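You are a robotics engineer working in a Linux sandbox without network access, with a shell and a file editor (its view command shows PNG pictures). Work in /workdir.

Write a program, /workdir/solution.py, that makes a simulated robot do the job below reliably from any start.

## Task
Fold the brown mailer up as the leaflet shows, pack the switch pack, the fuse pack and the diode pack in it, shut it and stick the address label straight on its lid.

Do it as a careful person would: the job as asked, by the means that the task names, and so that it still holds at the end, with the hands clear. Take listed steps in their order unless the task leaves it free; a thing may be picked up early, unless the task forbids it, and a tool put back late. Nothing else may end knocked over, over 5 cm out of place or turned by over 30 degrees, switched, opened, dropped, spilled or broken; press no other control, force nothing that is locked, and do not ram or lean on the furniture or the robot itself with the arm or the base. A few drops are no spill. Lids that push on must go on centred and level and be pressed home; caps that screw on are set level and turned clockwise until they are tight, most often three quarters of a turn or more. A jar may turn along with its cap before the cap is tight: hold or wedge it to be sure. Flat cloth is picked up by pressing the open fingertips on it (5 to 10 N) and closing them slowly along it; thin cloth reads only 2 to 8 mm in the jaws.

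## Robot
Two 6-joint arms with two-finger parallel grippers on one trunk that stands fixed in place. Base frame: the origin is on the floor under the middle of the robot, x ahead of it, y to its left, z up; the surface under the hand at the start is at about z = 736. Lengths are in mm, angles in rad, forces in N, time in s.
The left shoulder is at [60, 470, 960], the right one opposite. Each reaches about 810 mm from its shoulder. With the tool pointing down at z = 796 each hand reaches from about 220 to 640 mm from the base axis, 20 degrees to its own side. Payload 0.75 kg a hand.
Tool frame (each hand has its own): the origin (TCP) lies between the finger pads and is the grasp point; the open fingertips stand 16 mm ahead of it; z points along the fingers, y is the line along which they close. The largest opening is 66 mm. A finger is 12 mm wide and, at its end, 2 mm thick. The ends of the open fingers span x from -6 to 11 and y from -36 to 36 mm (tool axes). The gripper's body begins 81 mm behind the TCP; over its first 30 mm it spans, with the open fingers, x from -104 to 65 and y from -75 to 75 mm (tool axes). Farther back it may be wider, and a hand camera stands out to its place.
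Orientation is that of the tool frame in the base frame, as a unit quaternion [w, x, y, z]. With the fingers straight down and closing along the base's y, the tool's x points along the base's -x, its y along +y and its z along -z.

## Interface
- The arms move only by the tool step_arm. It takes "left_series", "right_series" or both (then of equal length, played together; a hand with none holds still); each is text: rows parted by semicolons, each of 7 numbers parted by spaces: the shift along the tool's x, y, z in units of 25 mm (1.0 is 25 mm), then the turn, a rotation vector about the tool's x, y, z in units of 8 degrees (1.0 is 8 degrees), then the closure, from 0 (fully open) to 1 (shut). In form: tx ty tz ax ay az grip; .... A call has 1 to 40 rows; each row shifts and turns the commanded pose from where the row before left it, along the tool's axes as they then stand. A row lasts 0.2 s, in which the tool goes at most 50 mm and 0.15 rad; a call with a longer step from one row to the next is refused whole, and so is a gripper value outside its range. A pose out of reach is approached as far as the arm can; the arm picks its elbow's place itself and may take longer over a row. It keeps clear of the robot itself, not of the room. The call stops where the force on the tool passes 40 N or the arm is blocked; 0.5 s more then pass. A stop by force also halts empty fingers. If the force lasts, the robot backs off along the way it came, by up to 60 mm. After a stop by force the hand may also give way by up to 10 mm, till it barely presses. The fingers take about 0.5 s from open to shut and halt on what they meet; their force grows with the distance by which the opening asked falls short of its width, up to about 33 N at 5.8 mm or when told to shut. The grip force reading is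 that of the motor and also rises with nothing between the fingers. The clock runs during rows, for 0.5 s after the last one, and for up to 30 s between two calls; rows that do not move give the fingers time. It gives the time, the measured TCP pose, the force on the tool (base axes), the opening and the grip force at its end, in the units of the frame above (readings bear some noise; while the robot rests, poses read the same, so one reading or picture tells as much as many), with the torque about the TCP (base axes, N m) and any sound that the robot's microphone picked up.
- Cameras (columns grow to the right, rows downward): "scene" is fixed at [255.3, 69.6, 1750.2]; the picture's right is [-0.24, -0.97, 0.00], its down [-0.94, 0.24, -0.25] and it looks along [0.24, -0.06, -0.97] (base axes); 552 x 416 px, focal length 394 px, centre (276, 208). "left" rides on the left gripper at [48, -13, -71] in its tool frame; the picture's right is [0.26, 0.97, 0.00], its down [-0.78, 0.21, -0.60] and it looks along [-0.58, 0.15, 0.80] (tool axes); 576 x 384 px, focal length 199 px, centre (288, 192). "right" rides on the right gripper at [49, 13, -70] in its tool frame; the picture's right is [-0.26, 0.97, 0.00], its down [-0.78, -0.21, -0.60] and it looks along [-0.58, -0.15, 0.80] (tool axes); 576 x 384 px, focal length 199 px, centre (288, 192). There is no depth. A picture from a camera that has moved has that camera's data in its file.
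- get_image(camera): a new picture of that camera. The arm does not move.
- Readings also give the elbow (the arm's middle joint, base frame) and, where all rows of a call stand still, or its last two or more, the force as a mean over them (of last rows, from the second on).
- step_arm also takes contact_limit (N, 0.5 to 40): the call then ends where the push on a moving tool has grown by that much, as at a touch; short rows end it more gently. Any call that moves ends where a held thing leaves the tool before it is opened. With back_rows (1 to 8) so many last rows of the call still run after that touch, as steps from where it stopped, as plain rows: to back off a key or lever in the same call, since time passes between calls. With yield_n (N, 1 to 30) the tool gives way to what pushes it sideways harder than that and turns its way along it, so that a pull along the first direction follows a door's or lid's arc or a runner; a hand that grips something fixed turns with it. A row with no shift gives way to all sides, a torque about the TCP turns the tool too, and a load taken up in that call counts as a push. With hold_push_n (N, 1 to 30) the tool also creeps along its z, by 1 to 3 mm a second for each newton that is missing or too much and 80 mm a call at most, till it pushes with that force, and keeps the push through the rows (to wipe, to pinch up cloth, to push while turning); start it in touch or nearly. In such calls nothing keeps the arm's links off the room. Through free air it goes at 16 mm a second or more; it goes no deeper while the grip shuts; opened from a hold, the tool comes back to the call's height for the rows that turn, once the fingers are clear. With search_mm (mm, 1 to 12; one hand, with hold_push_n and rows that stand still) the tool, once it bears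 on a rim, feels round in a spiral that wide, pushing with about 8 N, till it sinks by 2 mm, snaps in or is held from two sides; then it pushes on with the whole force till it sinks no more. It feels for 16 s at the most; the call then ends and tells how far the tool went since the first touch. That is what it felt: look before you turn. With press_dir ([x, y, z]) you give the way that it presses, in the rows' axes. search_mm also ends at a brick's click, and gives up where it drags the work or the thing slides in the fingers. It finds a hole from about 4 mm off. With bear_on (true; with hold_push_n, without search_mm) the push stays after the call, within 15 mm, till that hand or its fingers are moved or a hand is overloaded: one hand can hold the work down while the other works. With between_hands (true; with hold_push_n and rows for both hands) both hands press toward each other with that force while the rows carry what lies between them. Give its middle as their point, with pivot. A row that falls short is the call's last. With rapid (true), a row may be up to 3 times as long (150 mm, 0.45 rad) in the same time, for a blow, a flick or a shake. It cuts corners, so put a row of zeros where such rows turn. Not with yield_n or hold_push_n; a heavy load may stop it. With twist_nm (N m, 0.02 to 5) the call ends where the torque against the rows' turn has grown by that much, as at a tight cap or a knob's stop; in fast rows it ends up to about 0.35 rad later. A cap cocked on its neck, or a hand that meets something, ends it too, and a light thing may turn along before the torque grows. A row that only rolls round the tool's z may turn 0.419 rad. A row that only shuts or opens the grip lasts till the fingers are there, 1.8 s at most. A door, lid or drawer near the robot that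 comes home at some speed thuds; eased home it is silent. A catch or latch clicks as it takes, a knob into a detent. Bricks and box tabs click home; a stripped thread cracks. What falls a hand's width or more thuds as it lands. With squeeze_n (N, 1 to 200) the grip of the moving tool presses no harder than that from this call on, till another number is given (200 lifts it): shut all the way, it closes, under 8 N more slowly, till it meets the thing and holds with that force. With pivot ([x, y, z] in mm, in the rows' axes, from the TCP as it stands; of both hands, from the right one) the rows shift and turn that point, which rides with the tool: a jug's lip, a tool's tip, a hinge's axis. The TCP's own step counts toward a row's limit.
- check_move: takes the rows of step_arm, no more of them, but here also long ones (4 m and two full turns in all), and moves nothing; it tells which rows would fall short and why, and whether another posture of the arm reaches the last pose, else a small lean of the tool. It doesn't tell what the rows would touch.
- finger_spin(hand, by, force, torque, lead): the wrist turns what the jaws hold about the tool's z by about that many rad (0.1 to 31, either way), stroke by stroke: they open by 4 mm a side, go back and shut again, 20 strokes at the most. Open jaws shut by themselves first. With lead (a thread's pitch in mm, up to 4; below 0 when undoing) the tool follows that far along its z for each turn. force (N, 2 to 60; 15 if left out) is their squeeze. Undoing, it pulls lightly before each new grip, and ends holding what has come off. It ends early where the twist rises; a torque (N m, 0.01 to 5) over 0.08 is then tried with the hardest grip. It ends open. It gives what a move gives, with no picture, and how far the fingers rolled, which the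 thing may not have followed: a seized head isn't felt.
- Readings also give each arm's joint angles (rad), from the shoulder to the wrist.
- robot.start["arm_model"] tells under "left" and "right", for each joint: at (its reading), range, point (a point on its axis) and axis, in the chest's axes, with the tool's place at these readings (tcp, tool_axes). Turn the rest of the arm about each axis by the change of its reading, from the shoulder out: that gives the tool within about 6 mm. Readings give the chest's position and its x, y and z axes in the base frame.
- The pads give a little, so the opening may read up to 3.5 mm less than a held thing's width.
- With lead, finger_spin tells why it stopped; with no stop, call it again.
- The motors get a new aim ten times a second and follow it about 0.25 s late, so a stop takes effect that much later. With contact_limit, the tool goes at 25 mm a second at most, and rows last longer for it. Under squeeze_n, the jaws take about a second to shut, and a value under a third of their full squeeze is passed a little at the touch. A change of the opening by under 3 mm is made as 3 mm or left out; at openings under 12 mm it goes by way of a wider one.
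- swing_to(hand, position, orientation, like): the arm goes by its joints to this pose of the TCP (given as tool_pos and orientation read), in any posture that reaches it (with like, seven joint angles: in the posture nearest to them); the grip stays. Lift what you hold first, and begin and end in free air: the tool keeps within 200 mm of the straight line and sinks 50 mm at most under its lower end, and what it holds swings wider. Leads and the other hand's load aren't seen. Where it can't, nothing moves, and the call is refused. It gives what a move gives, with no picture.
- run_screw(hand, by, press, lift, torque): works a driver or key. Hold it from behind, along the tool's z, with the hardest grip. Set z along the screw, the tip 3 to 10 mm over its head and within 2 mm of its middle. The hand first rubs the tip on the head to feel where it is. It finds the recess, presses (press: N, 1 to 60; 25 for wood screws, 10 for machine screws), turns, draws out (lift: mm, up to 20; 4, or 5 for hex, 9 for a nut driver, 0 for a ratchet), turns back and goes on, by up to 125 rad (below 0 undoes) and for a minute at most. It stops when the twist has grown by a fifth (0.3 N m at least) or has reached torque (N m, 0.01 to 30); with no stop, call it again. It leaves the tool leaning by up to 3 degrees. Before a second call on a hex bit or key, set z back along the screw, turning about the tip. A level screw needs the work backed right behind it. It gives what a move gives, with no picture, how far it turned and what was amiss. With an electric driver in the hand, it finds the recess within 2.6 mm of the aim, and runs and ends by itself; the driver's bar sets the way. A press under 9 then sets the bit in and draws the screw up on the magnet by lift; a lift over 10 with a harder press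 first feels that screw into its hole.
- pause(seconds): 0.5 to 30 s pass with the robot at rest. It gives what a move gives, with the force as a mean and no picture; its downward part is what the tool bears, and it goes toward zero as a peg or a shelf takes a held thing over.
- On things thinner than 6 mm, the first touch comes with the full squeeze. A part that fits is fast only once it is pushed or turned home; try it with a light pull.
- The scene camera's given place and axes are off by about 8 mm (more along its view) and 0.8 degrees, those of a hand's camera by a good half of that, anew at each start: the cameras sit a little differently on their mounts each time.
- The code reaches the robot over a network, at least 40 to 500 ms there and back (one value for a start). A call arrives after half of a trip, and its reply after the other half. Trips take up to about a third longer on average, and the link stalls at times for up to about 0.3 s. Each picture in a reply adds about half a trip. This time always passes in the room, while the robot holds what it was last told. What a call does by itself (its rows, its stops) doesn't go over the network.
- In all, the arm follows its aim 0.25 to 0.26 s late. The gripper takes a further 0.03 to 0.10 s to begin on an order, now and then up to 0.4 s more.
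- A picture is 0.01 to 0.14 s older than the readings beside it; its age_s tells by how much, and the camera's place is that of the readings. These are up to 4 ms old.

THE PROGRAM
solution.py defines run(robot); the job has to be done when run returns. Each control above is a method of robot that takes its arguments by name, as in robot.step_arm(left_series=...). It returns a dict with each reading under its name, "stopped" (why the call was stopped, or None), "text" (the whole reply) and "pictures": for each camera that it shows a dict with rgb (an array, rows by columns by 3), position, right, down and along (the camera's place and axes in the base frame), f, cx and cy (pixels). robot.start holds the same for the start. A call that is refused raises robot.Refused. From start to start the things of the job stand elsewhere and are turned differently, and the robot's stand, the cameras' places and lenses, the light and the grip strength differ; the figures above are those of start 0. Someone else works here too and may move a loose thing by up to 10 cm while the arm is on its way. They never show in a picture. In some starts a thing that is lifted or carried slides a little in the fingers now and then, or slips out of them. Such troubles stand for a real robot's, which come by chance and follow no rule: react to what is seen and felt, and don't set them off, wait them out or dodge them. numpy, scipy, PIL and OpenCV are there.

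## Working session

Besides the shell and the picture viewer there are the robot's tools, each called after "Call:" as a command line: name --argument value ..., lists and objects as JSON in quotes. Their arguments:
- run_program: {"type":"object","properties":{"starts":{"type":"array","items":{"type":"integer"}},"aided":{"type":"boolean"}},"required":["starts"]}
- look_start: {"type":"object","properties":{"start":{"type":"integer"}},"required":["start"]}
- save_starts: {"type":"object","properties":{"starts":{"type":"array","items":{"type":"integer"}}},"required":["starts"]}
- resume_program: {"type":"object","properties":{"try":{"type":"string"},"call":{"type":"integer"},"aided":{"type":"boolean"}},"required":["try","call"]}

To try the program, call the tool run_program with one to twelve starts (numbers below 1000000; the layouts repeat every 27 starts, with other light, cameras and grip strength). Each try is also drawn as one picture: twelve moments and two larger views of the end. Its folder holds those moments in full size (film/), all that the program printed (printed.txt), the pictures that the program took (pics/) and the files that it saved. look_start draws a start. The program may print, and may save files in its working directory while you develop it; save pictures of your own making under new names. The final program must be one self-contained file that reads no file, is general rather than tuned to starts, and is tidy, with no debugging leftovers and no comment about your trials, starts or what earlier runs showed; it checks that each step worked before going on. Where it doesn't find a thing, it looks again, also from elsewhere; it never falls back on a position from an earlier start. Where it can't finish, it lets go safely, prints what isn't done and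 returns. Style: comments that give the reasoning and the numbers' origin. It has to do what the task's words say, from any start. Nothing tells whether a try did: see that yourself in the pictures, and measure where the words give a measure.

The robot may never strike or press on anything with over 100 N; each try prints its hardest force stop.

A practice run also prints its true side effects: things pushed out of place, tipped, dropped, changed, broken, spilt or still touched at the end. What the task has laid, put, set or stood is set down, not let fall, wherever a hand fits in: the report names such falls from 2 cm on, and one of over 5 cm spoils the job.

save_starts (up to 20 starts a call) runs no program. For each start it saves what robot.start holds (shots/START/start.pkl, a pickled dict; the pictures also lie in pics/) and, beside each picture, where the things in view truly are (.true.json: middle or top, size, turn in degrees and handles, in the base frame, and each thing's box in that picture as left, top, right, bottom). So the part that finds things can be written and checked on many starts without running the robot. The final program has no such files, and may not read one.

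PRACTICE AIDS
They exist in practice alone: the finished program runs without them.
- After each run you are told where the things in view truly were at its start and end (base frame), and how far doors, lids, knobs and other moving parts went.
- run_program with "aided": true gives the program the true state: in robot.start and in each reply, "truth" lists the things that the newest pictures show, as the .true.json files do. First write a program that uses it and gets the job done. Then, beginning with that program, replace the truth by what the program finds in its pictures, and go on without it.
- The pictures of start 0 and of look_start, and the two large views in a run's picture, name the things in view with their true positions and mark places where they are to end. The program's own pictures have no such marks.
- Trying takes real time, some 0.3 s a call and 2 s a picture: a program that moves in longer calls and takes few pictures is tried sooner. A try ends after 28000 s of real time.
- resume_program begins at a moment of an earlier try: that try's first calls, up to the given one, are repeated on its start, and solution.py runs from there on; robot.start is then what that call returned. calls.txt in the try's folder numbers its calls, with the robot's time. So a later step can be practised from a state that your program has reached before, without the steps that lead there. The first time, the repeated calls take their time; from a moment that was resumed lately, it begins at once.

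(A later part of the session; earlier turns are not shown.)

```bash
cd /workdir
python3 build.py >/dev/null; python3 - <<'EOF'
from lib import *
m={}
for n,p in PANELS.items():
    M=cv2.moments(p.outline.astype(np.float32)); m[n]=(M['m00'],M['m01']/M['m00']-51.5)
back=carried_by('back wall')
print(sum(a*y for n,(a,y) in m.items() if n in back)/1e6,sum(a*y for n,(a,y) in m.items() if n not in back)/1e6,sum(a for a,y in m.values()))
EOF
cat src/40_vision.py src/50_room.py
```

```text
4.3242997818054345 -4.235426487044436 102640.97005918503
# ---------------------------------------------------------------------------
# Seeing the mailer
# ---------------------------------------------------------------------------


def camera_pose(picture):
    axes = Rotation.from_matrix(np.c_[picture['right'], picture['down'], picture['along']])
    return pose_of(axes.as_matrix(), picture['position'])


def table_colour(picture):
    """The table is the coldest large surface in the room; it serves as the grey card."""
    rgb = cv2.GaussianBlur(np.asarray(picture['rgb'], np.float32), (0, 0), 1.5).reshape(-1, 3)
    rgb = rgb[rgb.min(1) > 55]
    warmth = np.log(rgb[:, 0] / rgb[:, 2])
    usual = np.percentile(warmth, 6)
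    for _ in range(3):
        like = abs(warmth - usual) < 0.05
        usual = np.median(warmth[like])
    return np.median(rgb[like], 0)


class View:
    """A picture, the pose of its camera and what its colours mean.
    Colours are divided by the table's, which takes out the camera's cast."""

    def __init__(self, picture, pose, table):
        self.pose = pose
        self.focal = picture['f']
        self.centre = np.array([picture['cx'], picture['cy']]) - 0.5
        self.rgb = cv2.GaussianBlur(np.asarray(picture['rgb'], np.float32), (0, 0), 0.6) / table
        self.grey = self.rgb.mean(2)
        red, green, blue = np.moveaxis(np.log(cv2.GaussianBlur(self.rgb, (0, 0), 0.6) + 0.02), 2, 0)
        # Colour ratios hardly change in shadow.  Warmth is 0 for the table, 0.12 for
        # the feeder, 0.22 for the robot, 0.5 for the floor and 0.63 for the card.
        self.warmth, self.tint = red - blue, green - (red + blue) / 2
        self.card = (abs(self.warmth - 0.7) < 0.2) & (abs(self.tint - 0.03) < 0.08) & (self.grey > 0.2)
        self.table = (abs(self.warmth) < 0.11) & (abs(self.tint) < 0.07) & (self.grey > 0.4)
        # This mix is zero on card however it is lit, and 1 on the table.  Being linear,
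        # it has its steepest slope right on a blurred edge, which a ratio would not.
        self.not_card = (self.rgb[..., 2] - 0.52 * self.rgb[..., 0]) / 0.48

    @property
    def eye(self):
        return self.pose[:3, 3]

    def project(self, points):
        local = (points - self.eye) @ self.pose[:3, :3]
        return self.centre + self.focal * local[..., :2] / np.maximum(local[..., 2:], 1e-3)

    def ground(self, pixels, height):
        """Where the rays through these pixels reach that height."""
        pixels = (np.asarray(pixels, float) - self.centre) / self.focal
        ray = rotate(self.pose, np.concatenate([pixels, np.ones_like(pixels[..., :1])], -1))
        return self.eye + ray * (height - self.eye[2]) / np.minimum(ray[..., 2:], -1e-3)

    def sample(self, image, pixels, outside=0.0):
        return ndimage.map_coordinates(np.asarray(image, np.float32), [pixels[..., 1], pixels[..., 0]],
                                       order=1, cval=outside)


Edges = namedtuple('Edges', 'panel point pixel normal slope behind')


def visible_edges(view, mailer):
    """The panels' edges that the view should show.

    normal points out of the panel in the picture, slope is how the edge moves
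    along it (px per mm) when its point moves, behind is the panel that shows
    beyond the edge (-1: none).
    """
    frames = mailer.frames[EDGE_PANEL]
    middle, out, face = apply(frames, EDGE_POINT), rotate(frames, EDGE_NORMAL), frames[:, :3, 2]
    to_eye = unit(view.eye - middle)
    # Where the cut face shows, the outline is made by its far rim.
    point = middle - MID * face * np.sign(dot(face, to_eye) * dot(out, to_eye))[:, None]
    across = unit(np.cross(np.cross(face, out), to_eye))
    across *= np.sign(dot(across, out))[:, None]
    pixel = view.project(point)
    jacobian = np.stack([view.project(point + 0.01 * axis) - pixel for axis in (X, Y, Z)], -1) / 0.01
    tangent = unit(np.einsum('nij,nj->ni', jacobian, np.cross(face, out)))
    normal = tangent[:, ::-1] * [1, -1]
    slope = np.einsum('ni,nij->nj', normal, jacobian)
    sign = np.sign(dot(slope, across))[:, None]
    margin = MID + 2.5 / np.maximum(abs(dot(slope, across)), 0.05)
    _, covered = mailer.cast(view.eye, middle - out)
    behind, depth = mailer.cast(view.eye, middle + across * margin[:, None])
    keep = ((covered > -2) & (depth > -3 * margin) & (abs(dot(face, to_eye)) > 0.05)
            & (pixel > 3).all(1) & (pixel < 2 * view.centre - 3).all(1) & (dot(to_eye, view.pose[:3, 2]) < -0.3))
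    return Edges(*(a[keep] for a in (EDGE_PANEL, point, pixel, normal * sign, slope * sign, behind)))


def outline_offsets(view, mailer, reach):
    """The edges of card against table that are found within reach (px), and how far off they lie."""
    edges = visible_edges(view, mailer)
    edges = Edges(*(a[edges.behind < 0] for a in edges))
    steps = np.arange(-reach - 3, reach + 3.1, 0.5)
    line = edges.pixel[:, None] + edges.normal[:, None] * steps[:, None]
    value, card, table = (view.sample(image, line) for image in (view.not_card, view.card, view.table))
    rise = value[:, 8:-4] - value[:, 4:-8]
    proper = (card[:, :-12] + card[:, 2:-10] > 0.5) & (table[:, 12:] > 0.5)
    best = np.clip((rise * proper).argmax(1), 1, rise.shape[1] - 2)
    before, peak, after = (rise[np.arange(len(best)), best + k] for k in (-1, 0, 1))
    found = proper[np.arange(len(best)), best] & (peak > 0.12) & (peak >= np.maximum(before, after))
    offset = steps[6:-6][best] + 0.25 * (after - before) / np.maximum(2 * peak - before - after, 1e-6)
    return Edges(*(a[found] for a in edges)), offset[found]


def edge_wrenches(edges, frame):
    """How far (px) each edge moves per unit of a twist given in this frame."""
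    point, slope = apply(inverse(frame), edges.point), edges.slope @ frame[:3, :3]
    return np.c_[np.cross(point, slope), slope]


def robust_step(jacobian, offset, scale, stiffness, drift):
    """One least-squares step that heeds outliers little.  The unknowns are held
    to their first values by the stiffness matrix and have drifted from them."""
    step = np.zeros(len(drift))
    for _ in range(4):
        weight = 1 / (1 + ((offset - jacobian @ step) / scale) ** 2)
        information = jacobian.T @ (jacobian * weight[:, None])
        step = np.linalg.solve(information + stiffness, jacobian.T @ (weight * offset) - stiffness @ drift)
    return step, information


def fit_camera(view, mailer, reaches=(14, 10, 6, 4, 2, 2)):
    """Move the view's camera until the mailer's outline fits.  Gives the information
    matrix of the camera's twist and the number of edge points that fit."""
    stiffness = np.diag(np.repeat([0.05, 30.0], 3) ** -2)
    for reach in reaches:
        edges, offset = outline_offsets(view, mailer, reach)
        step, information = robust_step(-edge_wrenches(edges, view.pose), offset, reach / 5, stiffness, np.zeros(6))
        view.pose = view.pose @ nudge(step)
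    return information, (abs(offset) < 0.7).sum()


def best_match(view, evidence, draw, size, near, spread, yaws, cell, method):
    """Slide the templates draw(yaw, ticks), size wide, over a level plan of the evidence,
    within the spread of the point near.  Gives the best score and its pose."""
    half, slack = int(size / 2 / cell), int(spread / cell)
    ticks = cell * np.arange(-half - slack, half + slack + 1)
    pixels = view.project(near + np.stack(np.meshgrid(ticks, ticks, [0.0]), -1)[:, :, 0])
    plan = cv2.remap(evidence.astype(np.float32), np.clip(pixels, -9, 9999).astype(np.float32), None,
                     cv2.INTER_LINEAR)
    found = []
    for yaw in yaws:
        template = draw(yaw, ticks[slack:len(ticks) - slack]).astype(np.float32)
        _, score, _, corner = cv2.minMaxLoc(cv2.matchTemplate(plan, template, method))
        found.append((score, *ticks[np.add(corner, half)], yaw))
    score, x, y, yaw = max(found)
    return score, lying(near[0] + x, near[1] + y, near[2], yaw)


def search(view, mailer, spread, yaws, cell=5.0):
    """Find the mailer, in its present shape, by its silhouette.  Gives the score (up to 1) and the mailer."""
    near = mailer.pose[:3, 3]

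    def draw(yaw, ticks):
        trial = mailer.at(lying(*near, yaw))
        shape = np.zeros((len(ticks),) * 2, np.uint8)
        for name in NAMES:
            corners = (view.ground(view.project(trial.corners(name)), near[2]) - near)[:, :2]
            cv2.fillPoly(shape, [np.rint(np.clip((corners - ticks[0]) / cell, -999, 999)).astype(np.int32)], 1)
        # Card is expected inside the silhouette and table in a band round it.
        template = 2.0 * shape - cv2.dilate(shape, np.ones((9, 9)))
        return template / abs(template).sum()

    score, pose = best_match(view, 1.0 * view.card - view.table, draw, 660, near, spread, yaws, cell, cv2.TM_CCORR)
    return score, mailer.at(pose)


def fit_mailer(views, mailer, reaches=(8, 5, 3, 2)):
    """Refine where the mailer lies from its outline in these views.  Each camera may
    give a little, by what calibration leaves.  Also gives the number of edge points that fit."""
    sigma = np.r_[0.1, 20, 20, np.tile(np.repeat([0.003, 0.8], 3), len(views))]
    drift = np.zeros(len(sigma))
    for reach in reaches:
        rows, offsets = [], []
        for k, view in enumerate(views):
            edges, offset = outline_offsets(view, mailer, reach)
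            row = np.zeros((len(offset), len(sigma)))
            row[:, :3] = edge_wrenches(edges, mailer.pose)[:, 2:5]
            row[:, 3 + 6 * k:9 + 6 * k] = -edge_wrenches(edges, view.pose)
            rows.append(row)
            offsets.append(offset)
        offsets = np.concatenate(offsets)
        step, _ = robust_step(np.concatenate(rows), offsets, reach / 5, np.diag(sigma ** -2), drift)
        drift += step
        mailer = mailer.at(mailer.pose @ nudge(np.r_[0, 0, step[:3], 0]))
        for k, view in enumerate(views):
            view.pose = view.pose @ nudge(step[3 + 6 * k:9 + 6 * k])
    return mailer, (abs(offsets) < 0.7).sum()
# ---------------------------------------------------------------------------
# The other things on the table
# ---------------------------------------------------------------------------

PACKS = {'switch pack': (56.0, 40.0), 'fuse pack': (52.0, 32.0), 'diode pack': (58.0, 36.0)}
PACK_HEIGHT = 16.0
LABEL = (70.0, 46.0)
LABEL_HEIGHT = 75.5
# The label lies on its feeder's front edge; the feeder's middle is this far along the label's y.
FEEDER, FEEDER_BEHIND = (120.0, 120.0), 60.0

# How things look from above: rectangles round one middle, with colours divided by the table's.
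WHITE = (1.6, 1.4, 1.25)
LOOKS = {name: [(size, colour), (np.multiply(size, (0.89, 0.74)), WHITE)] for (name, size), colour
         in zip(PACKS.items(), ((0.35, 0.6, 1.05), (1.5, 0.35, 0.27), (0.5, 0.9, 0.48)))}
LOOKS['label'] = [(FEEDER, (0.5, 0.47, 0.45)), (LABEL, WHITE)]


def hues(rgb, brightness):
    """Two colour ratios and the brightness, with the given weight; all are 0 on the table."""
    red, green, blue = np.moveaxis(rgb, 2, 0)
    grey = rgb.mean(2)
    return np.dstack([(red - blue) / (grey + 0.1), (2 * green - red - blue) / (grey + 0.1), brightness * (grey - 1)])


def spot(view, name, near, spread, yaws, cell):
    """Find a pack or the label by its looks; near is at the height of its top.
    Gives the correlation and the pose of its top."""
    width, brightness = (100, 3.0) if name == 'label' else (80, 0.4)

    def draw(yaw, ticks):
        local = apply(turn(Z, -yaw), np.stack(np.meshgrid(ticks, ticks, [0.0]), -1)[:, :, 0])
        rgb = np.ones(local.shape)
        for size, colour in LOOKS[name]:
            inside = (np.divide(size, 2) - abs(local[..., :2])).min(-1)
            rgb += (colour - rgb) * np.clip(inside / cell + 0.5, 0, 1)[..., None]
        return hues(cv2.GaussianBlur(rgb, (0, 0), 0.8), brightness)

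    return best_match(view, hues(view.rgb, brightness), draw, width, np.asarray(near), spread, yaws, cell,
                      cv2.TM_CCOEFF_NORMED)


def disc(radius):
    return cv2.getStructuringElement(cv2.MORPH_ELLIPSE, (2 * int(radius) + 1,) * 2)


def morph(mask, operation, radius):
    return cv2.morphologyEx(mask.astype(np.uint8), operation, disc(radius)) > 0


def rectangle_corners(size, z=0.0):
    return np.array([(-1, -1, 1), (1, -1, 1), (1, 1, 1), (-1, 1, 1)]) * [size[0] / 2, size[1] / 2, z]


class Room:
    """What hands and mailer have to keep clear of, as plan views with a height each.

    A thing's picture, cast on the table from the scene camera, covers its true
    footprint, so the plans err on the safe side."""

    CELL = 4.0
    XS, YS = np.arange(-200, 1200, CELL), np.arange(-1100, 1100, CELL)
    # The robot's mounting plate ends at this x and z; a turret stands under each shoulder.
    PLATE_X, PLATE_Z, TURRET = 187.0, 833.0, 85.0

    def __init__(self, view, mailer, packs, label):
        self.table_z = mailer.pose[2, 3]
        self.places = np.stack(np.meshgrid(self.XS, self.YS, [self.table_z], indexing='ij'), -1)[:, :, 0]
        pixels = view.project(self.places)
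        bare = (cv2.GaussianBlur(abs(view.warmth), (0, 0), 1) < 0.085) & view.table & (view.grey > 0.5)
        plate = self.places[..., 0] < self.PLATE_X
        bare = self.large(morph((view.sample(bare, pixels) > 0.5) & ~plate, cv2.MORPH_OPEN, 2))
        hull = cv2.convexHull(self.places[bare][:, :2].astype(np.float32))
        hull = cv2.approxPolyDP(hull, 6, True)[:, 0]
        sides = np.roll(hull, -1, 0) - hull
        self.inward = -unit(sides[sides[:, 0].argmin()])  # along the table's left edge
        rightward = self.inward[::-1] * [1, -1]
        self.off_table = self.distances(self.polygon(hull))
        self.from_edge = self.distances(~self.polygon(hull))
        # The table goes on behind the leaflets and to the right of the picture.
        top = self.polygon(np.concatenate([hull + a * self.inward + b * rightward
                                           for a in (0, 500) for b in (0, 500)]))
        known = [mailer.corners(name) for name in NAMES]
        known += [apply(pose, rectangle_corners(PACKS[name])) for name, pose in packs.items()]
        feeder = np.concatenate([apply(label, rectangle_corners(FEEDER, z) + FEEDER_BEHIND * Y)
                                 for z in (0, -LABEL_HEIGHT)])
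        known += [feeder, apply(label, rectangle_corners(LABEL))]
        known = np.any([self.polygon(view.ground(view.project(c), self.table_z)) for c in known], 0)
        things = morph(top & ~plate & ~morph(bare, cv2.MORPH_DILATE, 1) & ~morph(known, cv2.MORPH_DILATE, 3),
                       cv2.MORPH_OPEN, 3)
        depth = self.places[..., :2] @ self.inward - (hull @ self.inward).min()
        turrets = np.any([norm((self.places - s) * LEVEL) < self.TURRET for s in SHOULDER.values()], 0)
        # Small things are as low as the wooden block, large ones as the torch; the leaflets stand at the back.
        self.layers = {'things': (self.distances(things), self.table_z + 40),
                       'large things': (self.distances(self.large(things)), self.table_z + 82),
                       'leaflets': (self.distances(self.large(things & (depth > 400))), self.table_z + 270),
                       'feeder': (self.distances(self.polygon(feeder)), label[2, 3]),
                       'label': (self.distances(self.polygon(apply(label, rectangle_corners(LABEL)))), label[2, 3]),
                       'plate': (self.distances(plate), self.PLATE_Z),
                       'turrets': (self.distances(turrets), 1000.0)}
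        self.put_packs(packs)

    def put_packs(self, packs):
        plan = np.zeros(self.places.shape[:2], bool)
        for name, pose in packs.items():
            plan |= self.polygon(apply(pose, rectangle_corners(PACKS[name])))
        self.layers['packs'] = (self.distances(plan), self.table_z + PACK_HEIGHT)

    def polygon(self, points):
        """The plan of the points' convex hull."""
        cells = np.rint((points[:, :2] - [self.XS[0], self.YS[0]]) / self.CELL).astype(np.int32)
        plan = np.zeros(self.places.shape[:2], np.uint8)
        return cv2.fillConvexPoly(plan, cv2.convexHull(cells[:, ::-1].copy()), 1) > 0

    def large(self, plan):
        """The plan's connected patches of more than 80 cm2."""
        labels, _ = ndimage.label(plan)
        return plan & (np.bincount(labels.ravel())[labels] * self.CELL ** 2 > 8000)

    def distances(self, plan):
        cells = cv2.distanceTransform((~plan).astype(np.uint8), cv2.DIST_L2, cv2.DIST_MASK_PRECISE)
        return np.minimum(cells, 1000) * np.float32(self.CELL)

    def cells(self, points):
        return tuple(np.clip((points[..., k] - ticks[0]) / self.CELL + 0.5, 0, len(ticks) - 1).astype(np.int32)
                     for k, ticks in enumerate((self.XS, self.YS)))

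    def clearance(self, balls, layers=None):
        """The least gap between a set of balls and the things in the room."""
        cells, nearest = self.cells(balls), np.inf
        for distances, top in (self.layers[name] for name in layers or self.layers):
            nearest = np.minimum(nearest, distances[cells] ** 2 + np.maximum(balls[..., 2] - top, 0) ** 2)
        return (np.sqrt(nearest) - balls[..., 3]).min(-1)

    def crowding(self, mailer, stations):
        """How badly the mailer, in its present shape, lies at these stations: from 0 (well) to 1 (not at all)."""
        rim = apply(mailer.at(np.eye(4)).frames[EDGE_PANEL], EDGE_POINT)[::3]
        rim = moved_balls(stations, np.c_[rim, np.zeros(len(rim))])
        raised = rim[:, rim[0, :, 2] > self.table_z + 25]
        corners = moved_balls(stations, np.c_[PANELS['bottom'].outline, np.zeros((4, 2))])
        tight = [(35 - self.clearance(rim, ('things', 'large things', 'feeder'))) / 30,
                 np.minimum((20 - self.clearance(rim, ('packs',))) / 20, 0.95),  # a pack may at worst be nudged
                 self.off_table[self.cells(corners)].max(1) / 45,
                 self.off_table[self.cells(rim)].max(1) / 400]
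        if raised.size:
            tight.append((30 - self.clearance(raised, ('plate', 'label', 'leaflets'))) / 25)
        return np.max(tight, 0)
```

```bash
cd /workdir && cat dev/ed.py && python3 - <<'EOF'
import sys; sys.path.insert(0,'dev'); from ed import sub
import re
sub('20',"    add('bottom', None, (0, 0), (0, 1), mirrored([(83.2, -51.5), (83.2, 51.5)]))",
"    # The bottom's angle is how far the mailer is tipped up about its back edge.\n    add('bottom', None, (0, 51.5), (0, -1), mirrored([(83.2, -51.5), (83.2, 51.5)]))")
s=open('src/55_strokes.py').read()
a=s.index('def raising'); b=s.index('def under_edge')
s=s[:a]+'''def raising(shape, name, along, pivot, goal, lift):
    """Raise a flap that lies flat about the pivot's hinge, at one of these places along its cut edge.

    No finger gets under card on a table.  But a steep finger that stands on the table and presses
    its pad against the cut edge carries it up by friction, if it presses some four times as hard as it has to lift."""
    panel, axis = PANELS[name], hinge_axis(name)

    def keys_for(shape, ways):
        def key(bent, out, up=0.0, push=NO_PUSH, **more):
            turned = turn(axis, bent.slope(name) if bent is not shape else 0.0)
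            point = (apply(bent.frame[name], ways.spot) if bent is not shape else ways.spot) + rotate(turned, out * panel.outward) + up * Z
            axes = turn(axis, np.maximum(ways.follow, bent.slope(name) + 15)) @ ways.axes
            return Key(touching(axes, ways.finger, OPEN, point, -Z), OPEN, bent, (name,), push=rotate(turned, push), **more)

        press = -9 * panel.outward
        near = key(shape, 5, 6)
        arc = [key(bent, -2, push=press + lift * Z, speed=40) for bent in on_the_way(shape, [goal], 20)[1:]]
        return [backed_off(near, 20, 15), near, key(shape, 3.5, push=-3 * Z, speed=12, wait=0.2),
                key(shape, 0, push=press / 4 - 3 * Z, speed=8), key(shape, -1, push=press - 2 * Z, speed=2, wait=0.4),
                arc[0]._replace(speed=20), *arc[1:], backed_off(arc[-1], 25, 10)]

    ways = astride(name, spots_on(name, flap_length(name), along, 0.6), (-30, -15, 0, 15, 30), (66, 74, 82))
    return Stroke(shape, ways._replace(cost=3 * ways.cost + (ways.follow < 70)), keys_for)


'''.replace(' about the pivot\'s hinge','').replace('along, pivot, goal','along, goal')+s[b:]
a=s.index('def pinching'); b=s.index('def handles')
s=s[:a]+'''def pinching(shape, name, spots, goals=(), dwell=0.0, also_clear_of=(), push=NO_PUSH):
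    """Take a flap by its faces, lead it through these goals, dwelling at the last but one, and let go.
    No second hand is needed: the table takes the hinge's moment under the rest of the blank."""
    def keys_for(shape, ways):
        def key(bent, gap=0.0, **more):
            return Key(bent.frame[name] @ placed(ways.axes, TIP, ways.spot), gap, bent, (name,), **more)

        # The hand cannot lie flatter than 38 degrees; a lower flap is scooped up by the closing fingers.
        lack = max(38 - shape.slope(name), 0)
        held = shape.bent({name: shape.angles[name] + lack})
        keys = [key(held, min(28 + 1.7 * lack, OPEN))._replace(shape=shape, touching=()), key(held, wait=1.0, push=push)]
        for goal in goals:
            if goal is goals[-1]:
                keys[-1] = keys[-1]._replace(wait=keys[-1].wait + dwell)
            keys += map(key, on_the_way(keys[-1].shape, [goal])[1:])
        keys.append(key(keys[-1].shape, 36 if goals else keys[0].gap, wait=0.6))
        return [backed_off(keys[0], 40, 5), *keys, backed_off(keys[-1], 40, 5)]

    return Stroke(shape, astride(name, spots, np.arange(-50, 51, 12.5)), keys_for, also_clear_of, BOTH)


'''+s[b:]
s=s.replace('''    if shape.angles['back wall'] < 10:
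        grips['tuck'] = spots_on('tuck', 38, (-30, 0, 30), MID)
''','').replace("        elif shape.angles[f'{side} outer wall'] < 10:","        elif shape.slope(f'{side} outer wall') < 10:")
open('src/55_strokes.py','w').write(s)
s=open('src/70_folding.py').read()
a=s.index('def raise_front_wall'); b=s.index('def crease_back_wall')
s=s[:a]+'''def tip_up(shape):
    """With the back wall held down, all that lies before it is one long lever."""
    goal = {'bottom': 85, 'back wall': 85, 'front wall': 6}
    return Task([raising(shape, 'front wall', (-50, -25, 25, 50), goal, 1.8),
                 pressing(shape, on_card((10, 35, 60), (72, 84)), [shape.bent(goal)])], out_of_line(X, 45))


'''+s[b:]
s=s.replace("MID), (depth, 88), 14)])","MID), goals, 14)])").replace("def crease_front_wall(shape, depth):\n","def crease_front_wall(shape, depth):\n    goals = {'bottom': 0, 'front wall': max(shape.slope('front wall'), 55)}, {'front wall': depth}, {'front wall': 88}\n")
open('src/70_folding.py','w').write(s)
s=open('dev/x_back.py').read()
s='''STEPS=[(tip_up,0,{'bottom':42,'back wall':42},lambda A:A['back wall']>25),
 (lambda s:crease_front_wall(s,146),0,{'bottom':0,'front wall':85},lambda A:A['front wall']>60),
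'''+s[s.index(" (lambda s:crease_back"):]
open('dev/x_back.py','w').write(s)
sub('dev/hooks.py',"def angles(s): return {n:s.truth[tname(n)]['now'] for n in NAMES if tname(n) in s.truth}",
"def angles(s):\n        A={n:s.truth[tname(n)]['now'] for n in NAMES if tname(n) in s.truth}; t=s.truth.get('brown mailer',{}).get('tilt',0)\n        return dict(A,bottom=t*(t>12))")
EOF
./go.sh x_back | head -20; head -12 /tmp/mock/048_start0_state_52/log.txt | cut -c1-200
```

```text
def sub(f,a,b):
    import glob
    f=glob.glob(f'/workdir/src/{f}*.py')[0] if f[0].isdigit() else '/workdir/'+f
    s=open(f).read(); assert s.count(a)==1,(f,a,s.count(a)); open(f,'w').write(s.replace(a,b))
52 117s step 0 [120, 378]
62 140s drag (400.0,-160.0)/-60.0
71 159s drag (380.0,-220.0)/-30.0
72 163s engage R@[-25,-114,1] az-75 el0 r90 f74 L@[-60,84,3] az120 el43 r135 f0
82 188s step 1 [0]
82 188s SETBACK 1 there is no place on the table where the arms can do this
84 196s step 1 [0]
84 196s SETBACK 1 there is no place on the table where the arms can do this
52 117s step 0 [120, 378]
62 140s drag (400.0,-160.0)/-60.0
71 159s drag (380.0,-220.0)/-30.0
72 163s engage R@[-25,-114,1] az-75 el0 r90 f74 L@[-60,84,3] az120 el43 r135 f0
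82 188s step 1 [0]
82 188s SETBACK 1 there is no place on the table where the arms can do this
84 196s step 1 [0]
84 196s SETBACK 1 there is no place on the table where the arms can do this
```

```bash
cd /workdir && cat dev/why.py && python3 - <<'EOF'
import sys; sys.path.insert(0,'dev'); from why import *
why(lambda: crease_front_wall(Mailer(angles={'bottom':42,'back wall':42}),146))
EOF
```

```text
import sys; sys.path.insert(0,'/workdir'); import lib; from lib import *
import collections
def why(make,pick=0,limit=14):
    got=[]; old=lib.Stroke
    lib.Stroke=lambda shape,ways,keys_for,also=(),fingers=(1,):got.append((shape,ways,keys_for,fingers))
    make(); lib.Stroke=old; shape,ways,kf,fingers=got[pick]; worst=[(9,)]*len(ways.cost)
    for k,key in enumerate(kf(shape,ways)):
        hand=hand_balls(key.gap); balls=moved_balls(key.tool,hand); tips=fingertip(np.outer(fingers,ways.finger),key.gap)
        wanted=np.clip(0.15*norm(hand[:,:3]-tips[:,:,None]).min(0),0,12)
        for n in [n for n in NAMES if n not in key.touching]+['table']:
            g=(balls[...,2] if n=='table' else key.shape.distance(balls[...,:3],[n]))-hand[:,3]; r=(g+1)/(wanted+1)
            worst=[min(w,(r[i].min(),k,n,int(r[i].argmin()),g[i,r[i].argmin()])) for i,w in enumerate(worst)]
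    for i in sorted(range(len(worst)),key=lambda i:-worst[i][0])[:limit]:
        w=worst[i]; print(ways.spot[i].round(),'head',round(heading(-ways.axes[i,:3,2])),'f',ways.finger[i],ways.follow[i],'room %.2f key %d %s ball %d gap %.0f'%w)
[-55. -94.   2.] head -140 f -1.0 0 room -0.46 key 14 table ball 31 gap -7
[ 55. -94.   2.] head -40 f 1.0 0 room -0.46 key 14 table ball 30 gap -7
[ 28. -94.   2.] head -40 f 1.0 0 room -0.57 key 14 right back ear ball 30 gap -8
[-28. -94.   2.] head -140 f -1.0 0 room -0.57 key 14 left back ear ball 31 gap -8
[ 55. -94.   2.] head -128 f 1.0 0 room -0.69 key 14 back wall ball 32 gap -10
[ 55. -94.   2.] head -53 f -1.0 0 room -0.69 key 14 right back ear ball 33 gap -10
[ 28. -94.   2.] head -128 f 1.0 0 room -0.69 key 14 back wall ball 32 gap -10
[ 28. -94.   2.] head -53 f -1.0 0 room -0.69 key 14 right back ear ball 33 gap -10
[-28. -94.   2.] head -128 f 1.0 0 room -0.69 key 14 left back ear ball 32 gap -10
[-28. -94.   2.] head -53 f -1.0 0 room -0.69 key 14 back wall ball 33 gap -10
[-55. -94.   2.] head -128 f 1.0 0 room -0.69 key 14 left back ear ball 32 gap -10
[-55. -94.   2.] head -53 f -1.0 0 room -0.69 key 14 back wall ball 33 gap -10
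[-28. -94.   2.] head -140 f 1.0 0 room -0.71 key 14 table ball 28 gap -10
[-55. -94.   2.] head -140 f 1.0 0 room -0.71 key 14 table ball 28 gap -10
```

```bash
cd /workdir && python3 - <<'EOF'
import sys; sys.path.insert(0,'dev'); from ed import sub
sub('70',"""    goals = {'bottom': 0, 'front wall': max(shape.slope('front wall'), 55)}, {'front wall': depth}, {'front wall': 88}
""",'''    """The back of the hand may press the lid down a little; that springs back."""
    back = shape.angles['back wall']
    goals = ({'bottom': 0, 'front wall': max(shape.slope('front wall'), 55)},
             {'front wall': depth, 'back wall': back - 16}, {'front wall': 88, 'back wall': back})
''')
EOF
./go.sh x_back >/dev/null; cut -c1-200 /tmp/mock/048_start0_state_52/log.txt
```

```text
52 117s step 0 [120, 378]
62 140s drag (400.0,-160.0)/-60.0
71 159s drag (380.0,-220.0)/-30.0
72 163s engage R@[-25,-114,1] az-75 el0 r90 f74 L@[-60,84,3] az120 el43 r135 f0
82 188s step 1 [0]
82 188s SETBACK 1 there is no place on the table where the arms can do this
84 196s step 1 [0]
84 196s SETBACK 1 there is no place on the table where the arms can do this
```

```bash
cd /workdir && python3 - <<'EOF'
import sys; sys.path.insert(0,'dev'); from why import *
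why(lambda: crease_front_wall(Mailer(angles={'bottom':42,'back wall':42}),146),limit=5)
t=crease_front_wall(Mailer(angles={'bottom':42,'back wall':42}),146)
for k in t.strokes[0].keys: print({n:round(a) for n,a in k.shape.angles.items() if a},k.gap)
print(len(crease_front_wall(Mailer(angles={'front wall':42}),146).strokes[0].ways.cost))
EOF
```

```text
[ 55. -94.   2.] head -40 f -1.0 0 room -0.75 key 14 right back ear ball 31 gap -11
[-55. -94.   2.] head -140 f 1.0 0 room -0.75 key 14 left back ear ball 30 gap -11
[ 55. -94.   2.] head -90 f -1.0 0 room -0.94 key 14 back wall ball 29 gap -13
[ 55. -94.   2.] head -90 f 1.0 0 room -0.94 key 14 back wall ball 28 gap -13
[ 28. -94.   2.] head -90 f -1.0 0 room -0.94 key 14 back wall ball 29 gap -13
{'bottom': 42, 'back wall': 42} 28.0
{'bottom': 42, 'back wall': 42} 28.0
{'bottom': 42, 'back wall': 42} 0.0
{'bottom': 35, 'front wall': 9, 'back wall': 42} 0.0
{'bottom': 28, 'front wall': 18, 'back wall': 42} 0.0
{'bottom': 21, 'front wall': 28, 'back wall': 42} 0.0
{'bottom': 14, 'front wall': 37, 'back wall': 42} 0.0
{'bottom': 7, 'front wall': 46, 'back wall': 42} 0.0
{'front wall': 55, 'back wall': 42} 0.0
{'front wall': 70, 'back wall': 39} 0.0
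{'front wall': 85, 'back wall': 37} 0.0
{'front wall': 100, 'back wall': 34} 0.0
{'front wall': 116, 'back wall': 31} 0.0
{'front wall': 131, 'back wall': 29} 0.0
{'front wall': 146, 'back wall': 26} 0.0
{'front wall': 134, 'back wall': 29} 0.0
{'front wall': 123, 'back wall': 32} 0.0
{'front wall': 111, 'back wall': 36} 0.0
{'front wall': 100, 'back wall': 39} 0.0
{'front wall': 88, 'back wall': 42} 0.0
{'front wall': 88, 'back wall': 42} 36
{'front wall': 88, 'back wall': 42} 36
40
```

```bash
cd /workdir && python3 - <<'EOF'
import sys; sys.path.insert(0,'dev'); from why import *
for back in (34,42,50,58):
    print(back-16,[len(crease_front_wall(Mailer(angles={'bottom':back,'back wall':back}),d).strokes[0].ways.cost) for d in (142,138,134,130,126,122)])
EOF
```

```text
18 [24, 48, 50, 50, 50, 50]
26 [0, 40, 50, 50, 50, 50]
34 [0, 0, 48, 50, 50, 50]
42 [0, 0, 0, 50, 50, 50]
```

```bash
cd /workdir && python3 - <<'EOF'
import sys; sys.path.insert(0,'dev'); from ed import sub
sub('70',"back - 16}","min(back, 28)}")
sub('70',"The back of the hand may press the lid down a little","The fingers' rail may press the back wall down a little")
sub('70',"goals, 14)])","goals, 18)])")
sub('dev/x_back.py',"146","136")
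EOF
./go.sh x_back >/dev/null; cut -c1-200 /tmp/mock/048_start0_state_52/log.txt
```

```text
52 117s step 0 [120, 378]
62 139s drag (460.0,-80.0)/180.0
74 164s drag (460.0,-160.0)/90.0
82 183s drag (440.0,-160.0)/60.0
83 186s engage R@[-50,-114,1] az-90 el0 r90 f74 L@[-10,84,3] az60 el54 r270 f0
93 212s step 1 [48]
94 218s engage R@[-55,-94,2] az-90 el0 r90 f0
103 256s step 2 [154, 254]
115 282s drag (480.0,-100.0)/150.0
120 301s tow L@[28,-94,2] az-65 el0 r90 f0(480.0,-40.0)/180.0
121 310s engage R@[58,174,0] az105 el15 r180 f0.5 L@[138,15,3] az-0 el54 r225 f0
131 347s step 3 [26, 35]
132 357s engage R@[121,92,0] az15 el36 r90 f0.25 L@[-45,-94,2] az-65 el0 r270 f0
142 380s step 4 [19, 35]
142 380s raise_side:1743 < <lambda>:1884 < later:1856 < best_for:1338 < engage:1582 < g:1816 < steps:1859 < main:1889 < run:1845 TypeError("raising() missing 1 required positional argument: 'lift'")
```

Call:
resume_program --try "048_start0" --call 52 --aided true

```text
start 0: the program crashed; ended at 333 s after 168 calls; force stops 0; side effects: wp box front is still touched; wp box back is still touched; picture: runs/061_start0/film.png
truly, at the start (base frame, mm): brown mailer middle [406.0, -111.0, 738.0], turned -129.0 degrees; switch pack middle [404.0, 105.0, 744.0], turned 122.0 degrees; brown mailer inside top [410.0, -113.0, 739.0], turned -129.0 degrees; fuse pack middle [424.0, 185.0, 744.0], turned -158.0 degrees; diode pack middle [598.0, 109.0, 744.0], turned -28.0 degrees; address label middle [674.0, 129.0, 812.0], turned -113.0 degrees; brown mailer right front ear middle [279.0, -139.0, 738.0], turned to -0.0 degrees (shut 90.0, open 0.0); brown mailer front wall middle [342.0, -59.0, 738.0], turned to 0.0 degrees (shut 90.0, open 0.0); brown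 mailer right outer wall middle [334.0, -200.0, 738.0], turned to -0.0 degrees (shut 90.0, open 0.0); brown mailer right wall top middle [312.0, -228.0, 738.0], turned to -0.0 degrees (shut 90.0, open 0.0); brown mailer left front ear middle [407.0, 20.0, 738.0], turned to -0.0 degrees (shut 90.0, open 0.0); brown mailer right inner wall middle [291.0, -254.0, 738.0], turned to -0.0 degrees (shut 90.0, open 0.0); brown mailer right back ear middle [405.0, -242.0, 738.0], turned to 0.0 degrees (shut 90.0, open 0.0); brown mailer back wall middle [471.0, -163.0, 738.0], turned to -0.0 degrees (shut 90.0, open 0.0); brown mailer left outer wall middle [479.0, -21.0, 738.0], turned to -0.0 degrees (shut 90.0, open 0.0); brown mailer left wall top middle [501.0, 6.0, 738.0], turned to -0.0 degrees (shut 90.0, open 0.0)
truly, at the end (base frame, mm): brown mailer middle [440.0, -158.0, 761.0], turned 62.0 degrees; switch pack middle [404.0, 105.0, 744.0], turned 122.0 degrees; brown mailer inside top [437.0, -156.0, 761.0], turned 62.0 degrees; fuse pack middle [424.0, 185.0, 744.0], turned -158.0 degrees; diode pack middle [598.0, 109.0, 744.0], turned -28.0 degrees; address label middle [674.0, 129.0, 812.0], turned -113.0 degrees; brown mailer back wall middle [372.0, -122.0, 738.0], turned to 27.2 degrees (shut 90.0, open 0.0); brown mailer front wall middle [503.0, -192.0, 804.0], turned to 10.1 degrees (shut 90.0, open 0.0); brown mailer left front ear middle [453.0, -282.0, 803.0], turned to 0.0 degrees (shut 90.0, open 0.0); brown mailer lid middle [301.0, -83.0, 738.0], turned to 0.1 degrees (shut 90.0, open 0.0); brown mailer left back ear middle [325.0, -213.0, 738.0], turned to 0.1 degrees (shut 90.0, open 0.0); brown mailer right back ear middle [422.0, -32.0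, 738.0], turned to 0.0 degrees (shut 90.0, open 0.0); brown mailer left lid wing middle [256.0, -167.0, 738.0], turned to 0.1 degrees (shut 90.0, open 0.0); brown mailer right lid wing middle [346.0, 1.0, 738.0], turned to 0.0 degrees (shut 90.0, open 0.0); brown mailer left outer wall middle [385.0, -259.0, 763.0], turned to 3.6 degrees (shut 90.0, open 0.0); brown mailer right outer wall middle [494.0, -57.0, 763.0], turned to 3.6 degrees (shut 90.0, open 0.0)
truly, parts that move: brown mailer right front ear turns from 90 (shut) to 0 (open) degrees: -0 at the start, -0 to -0 on the way, 0 at the end; brown mailer front wall turns from 90 (shut) to 0 (open) degrees: 0 at the start, 0 to 10.1 on the way, 10.1 at the end; brown mailer right outer wall turns from 90 (shut) to 0 (open) degrees: -0 at the start, -0 to 3.6 on the way, 3.6 at the end; brown mailer right wall top turns from 90 (shut) to 0 (open) degrees: -0 at the start, -0 to 0.1 on the way, 0.1 at the end; brown mailer left front ear turns from 90 (shut) to 0 (open) degrees: -0 at the start, -0 to -0 on the way, 0 at the end; brown mailer right inner wall turns from 90 (shut) to 0 (open) degrees: -0 at the start, -0 to -0 on the way, -0 at the end; brown mailer right back ear turns from 90 (shut) to 0 (open) degrees: 0 at the start, -0.1 to 0 on the way, 0 at the end; brown mailer back wall turns from 90 (shut) to 0 (open) degrees: -0 at the start, -0 to 27.2 on the way, 27.2 at the end
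test
```

```bash
cd /workdir && N=70 W=250 ./lg.sh
```

```text
== 061_start0
52 118s step 0 [120, 378]
56 130s look (404.2,-109.7)/-129.0 M[406,-111,738]/-129/0 
74 152s drag (460.0,-80.0)/180.0
77 152s look (449.0,-80.7)/-170.5 M[451,-82,738]/-170/0 
92 174s drag (460.0,-160.0)/110.0
95 174s look (458.5,-94.5)/176.2 M[461,-96,738]/176/0 
109 196s drag (460.0,-160.0)/90.0
112 196s look (462.9,-102.0)/160.7 M[465,-103,738]/161/0 
125 215s drag (460.0,-160.0)/80.0
128 215s look (467.2,-126.0)/147.3 M[470,-128,738]/147/0 
142 235s drag (440.0,-160.0)/60.0
145 235s look (465.3,-148.4)/134.7 M[467,-150,738]/135/0 
164 259s drag (440.0,-160.0)/60.0
167 259s look (461.1,-159.6)/102.1 M[463,-161,738]/102/0 
186 283s drag (440.0,-160.0)/60.0
189 283s look (450.8,-157.9)/71.6 M[452,-159,738]/71/0 
202 307s drag (440.0,-160.0)/60.0
205 307s look (444.2,-159.4)/61.8 M[446,-161,738]/62/0 
209 312s engage R@[-50,-114,1] az-90 el0 r90 f74 L@[-10,84,3] az60 el54 r270 f0
220 333s perform F6 B10 T10
220 333s <genexpr>:1871 < t:1871 < move:546 < perform:1680 < g:1873 < steps:1860 < main:1889 < run:1845 KeyError('bottom')
states
```

```bash
cd /workdir && python3 - <<'EOF'
import sys; sys.path.insert(0,'dev'); from ed import sub
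sub('70',"side_angles(side, 0, 15, 58))","side_angles(side, 0, 15, 58), 2.9)")
sub('dev/hooks.py',"SHORT={","SHORT={'bottom':'tip',")
sub('dev/aid.py',"            b.perform(parts); b.look","            save(b,''); b.perform(parts); b.look")
EOF
./go.sh x_back >/dev/null; tail -n +13 /tmp/mock/048_start0_state_52/log.txt | cut -c1-200; for a in l r; do python3 dev/tr2.py 061_start0 98 108 $a | cut -d']' -f2-; done
```

```text
132 357s engage R@[121,92,0] az15 el36 r90 f0.25 L@[-45,-94,2] az-65 el0 r270 f0
142 380s step 4 [19, 35]
147 404s tow L@[55,-94,2] az-78 el0 r270 f0(360.0,-40.0)/100.0
148 411s engage L@[121,-92,0] az-30 el36 r45 f0.25 R@[-62,-94,2] az-90 el0 r270 f0
158 435s step 5 [101, 36]
159 440s engage L@[215,-30,1] az-0 el0 r270 f66 R@[-62,-94,2] az-90 el0 r270 f0
169 461s step 6 [35, 36]
170 465s engage L@[197,-12,0] az-0 el0 r270 f58 R@[-45,-94,2] az-115 el0 r270 f0
180 487s step 7 [13, 32]
181 490s engage L@[195,-25,0] az-0 el0 r270 f0 R@[-28,-94,2] az-128 el0 r270 f0
191 515s step 8 [26, 29]
192 522s engage R@[-121,92,0] az165 el25 r90 f0.25 L@[45,-94,2] az-78 el0 r270 f0
202 546s step 9 [19, 29]
203 549s engage R@[-121,-92,0] az-165 el25 r45 f0.25 L@[45,-94,2] az-78 el0 r270 f0
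213 573s step 10 [101, 30]
214 579s engage R@[-215,-30,1] az180 el0 r90 f74 L@[45,-94,2] az-78 el0 r90 f0
224 601s step 11 [35, 30]
225 603s engage R@[-197,-12,0] az180 el0 r90 f58 L@[28,-94,2] az-65 el0 r90 f0
235 626s step 12 [13, 26]
236 629s engage R@[-195,0,0] az-170 el0 r90 f0 L@[28,-94,2] az-65 el0 r90 f0
246 653s DONE
 [122.5   1.8  46.1] err [-0.2  1.8 -0.9] dq [  0   8 -14  -4   3   4] s26 [  7 -23   4] [461, -96] 176.0
 [111.1  -0.2  11.6] err [ 0.2 -0.2 -0.2] dq [ 0 -1  2 -2 -1 -1] s26 [  8 -20   5] [461, -96] 176.0
 [111.1  -0.2  11.6] err [ 0.2 -0.2 -0.2] dq [ 0 -1  2 -2 -1 -1] s26 [  8 -19   5] [461, -96] 176.0
 [111.5  -0.9   6.3] err [ 0.5 -0.9  0.5] dq [ 1 -5  8 -4 -1 -2] s26 [  7 -18  12] [461, -96] 176.0
 [111.6  -1.    6.4] err [ 0.6 -1.   0.2] dq [  2  -3   3 -10   2  -3] s26 [ 1 -3  6] [461, -96] 176.0
 [102.7 -27.9   6.4] err [-0.3 -2.4  0.1] dq [ 1 -4  8  3  1 -2] s25 [-3 15  0] [465, -103] 161.0
 [-94.5 144.8  47.3] err [ 1.7 -1.6  0.2] dq [ 4  0  0  3  3 -1] s24 [-1 -2  3] [461, -96] 176.0
 [-99.5 152.6   6.3] err [ 0.4 -0.4 -3.3] dq [ 0  9 -7  4  2 -5] s24 [3 2 4] [461, -96] 176.0
 [-101.3  152.2    9.5] err [-1.3 -0.8 -0.1] dq [ 0  4 -8 -1  2 -2] s24 [-10  -7  -7] [461, -96] 176.0
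 [-100.3  152.5    4.1] err [-0.4 -0.5  0.6] dq [ 0  1 -5  2  3  1] s24 [4 3 9] [461, -96] 176.0
 [-100.3  152.5    4. ] err [-0.4 -0.5 -0.1] dq [ 0  3 -5  0  3  1] s24 [-1 -1  6] [461, -96] 176.0
 [-46.2 186.    4. ] err [ 1.8 -0.8 -0.2] dq [ 3 -1  2  3  2 -4] s24 [-15 -14   5] [465, -103] 161.0
```

```bash
cd /workdir && sed -i 's/^DRAGGING_FORCE = 10.0/DRAGGING_FORCE = 13.0/' src/65* && python3 build.py dev/aid.py dev/x_back.py
```

```text
(no output)
```

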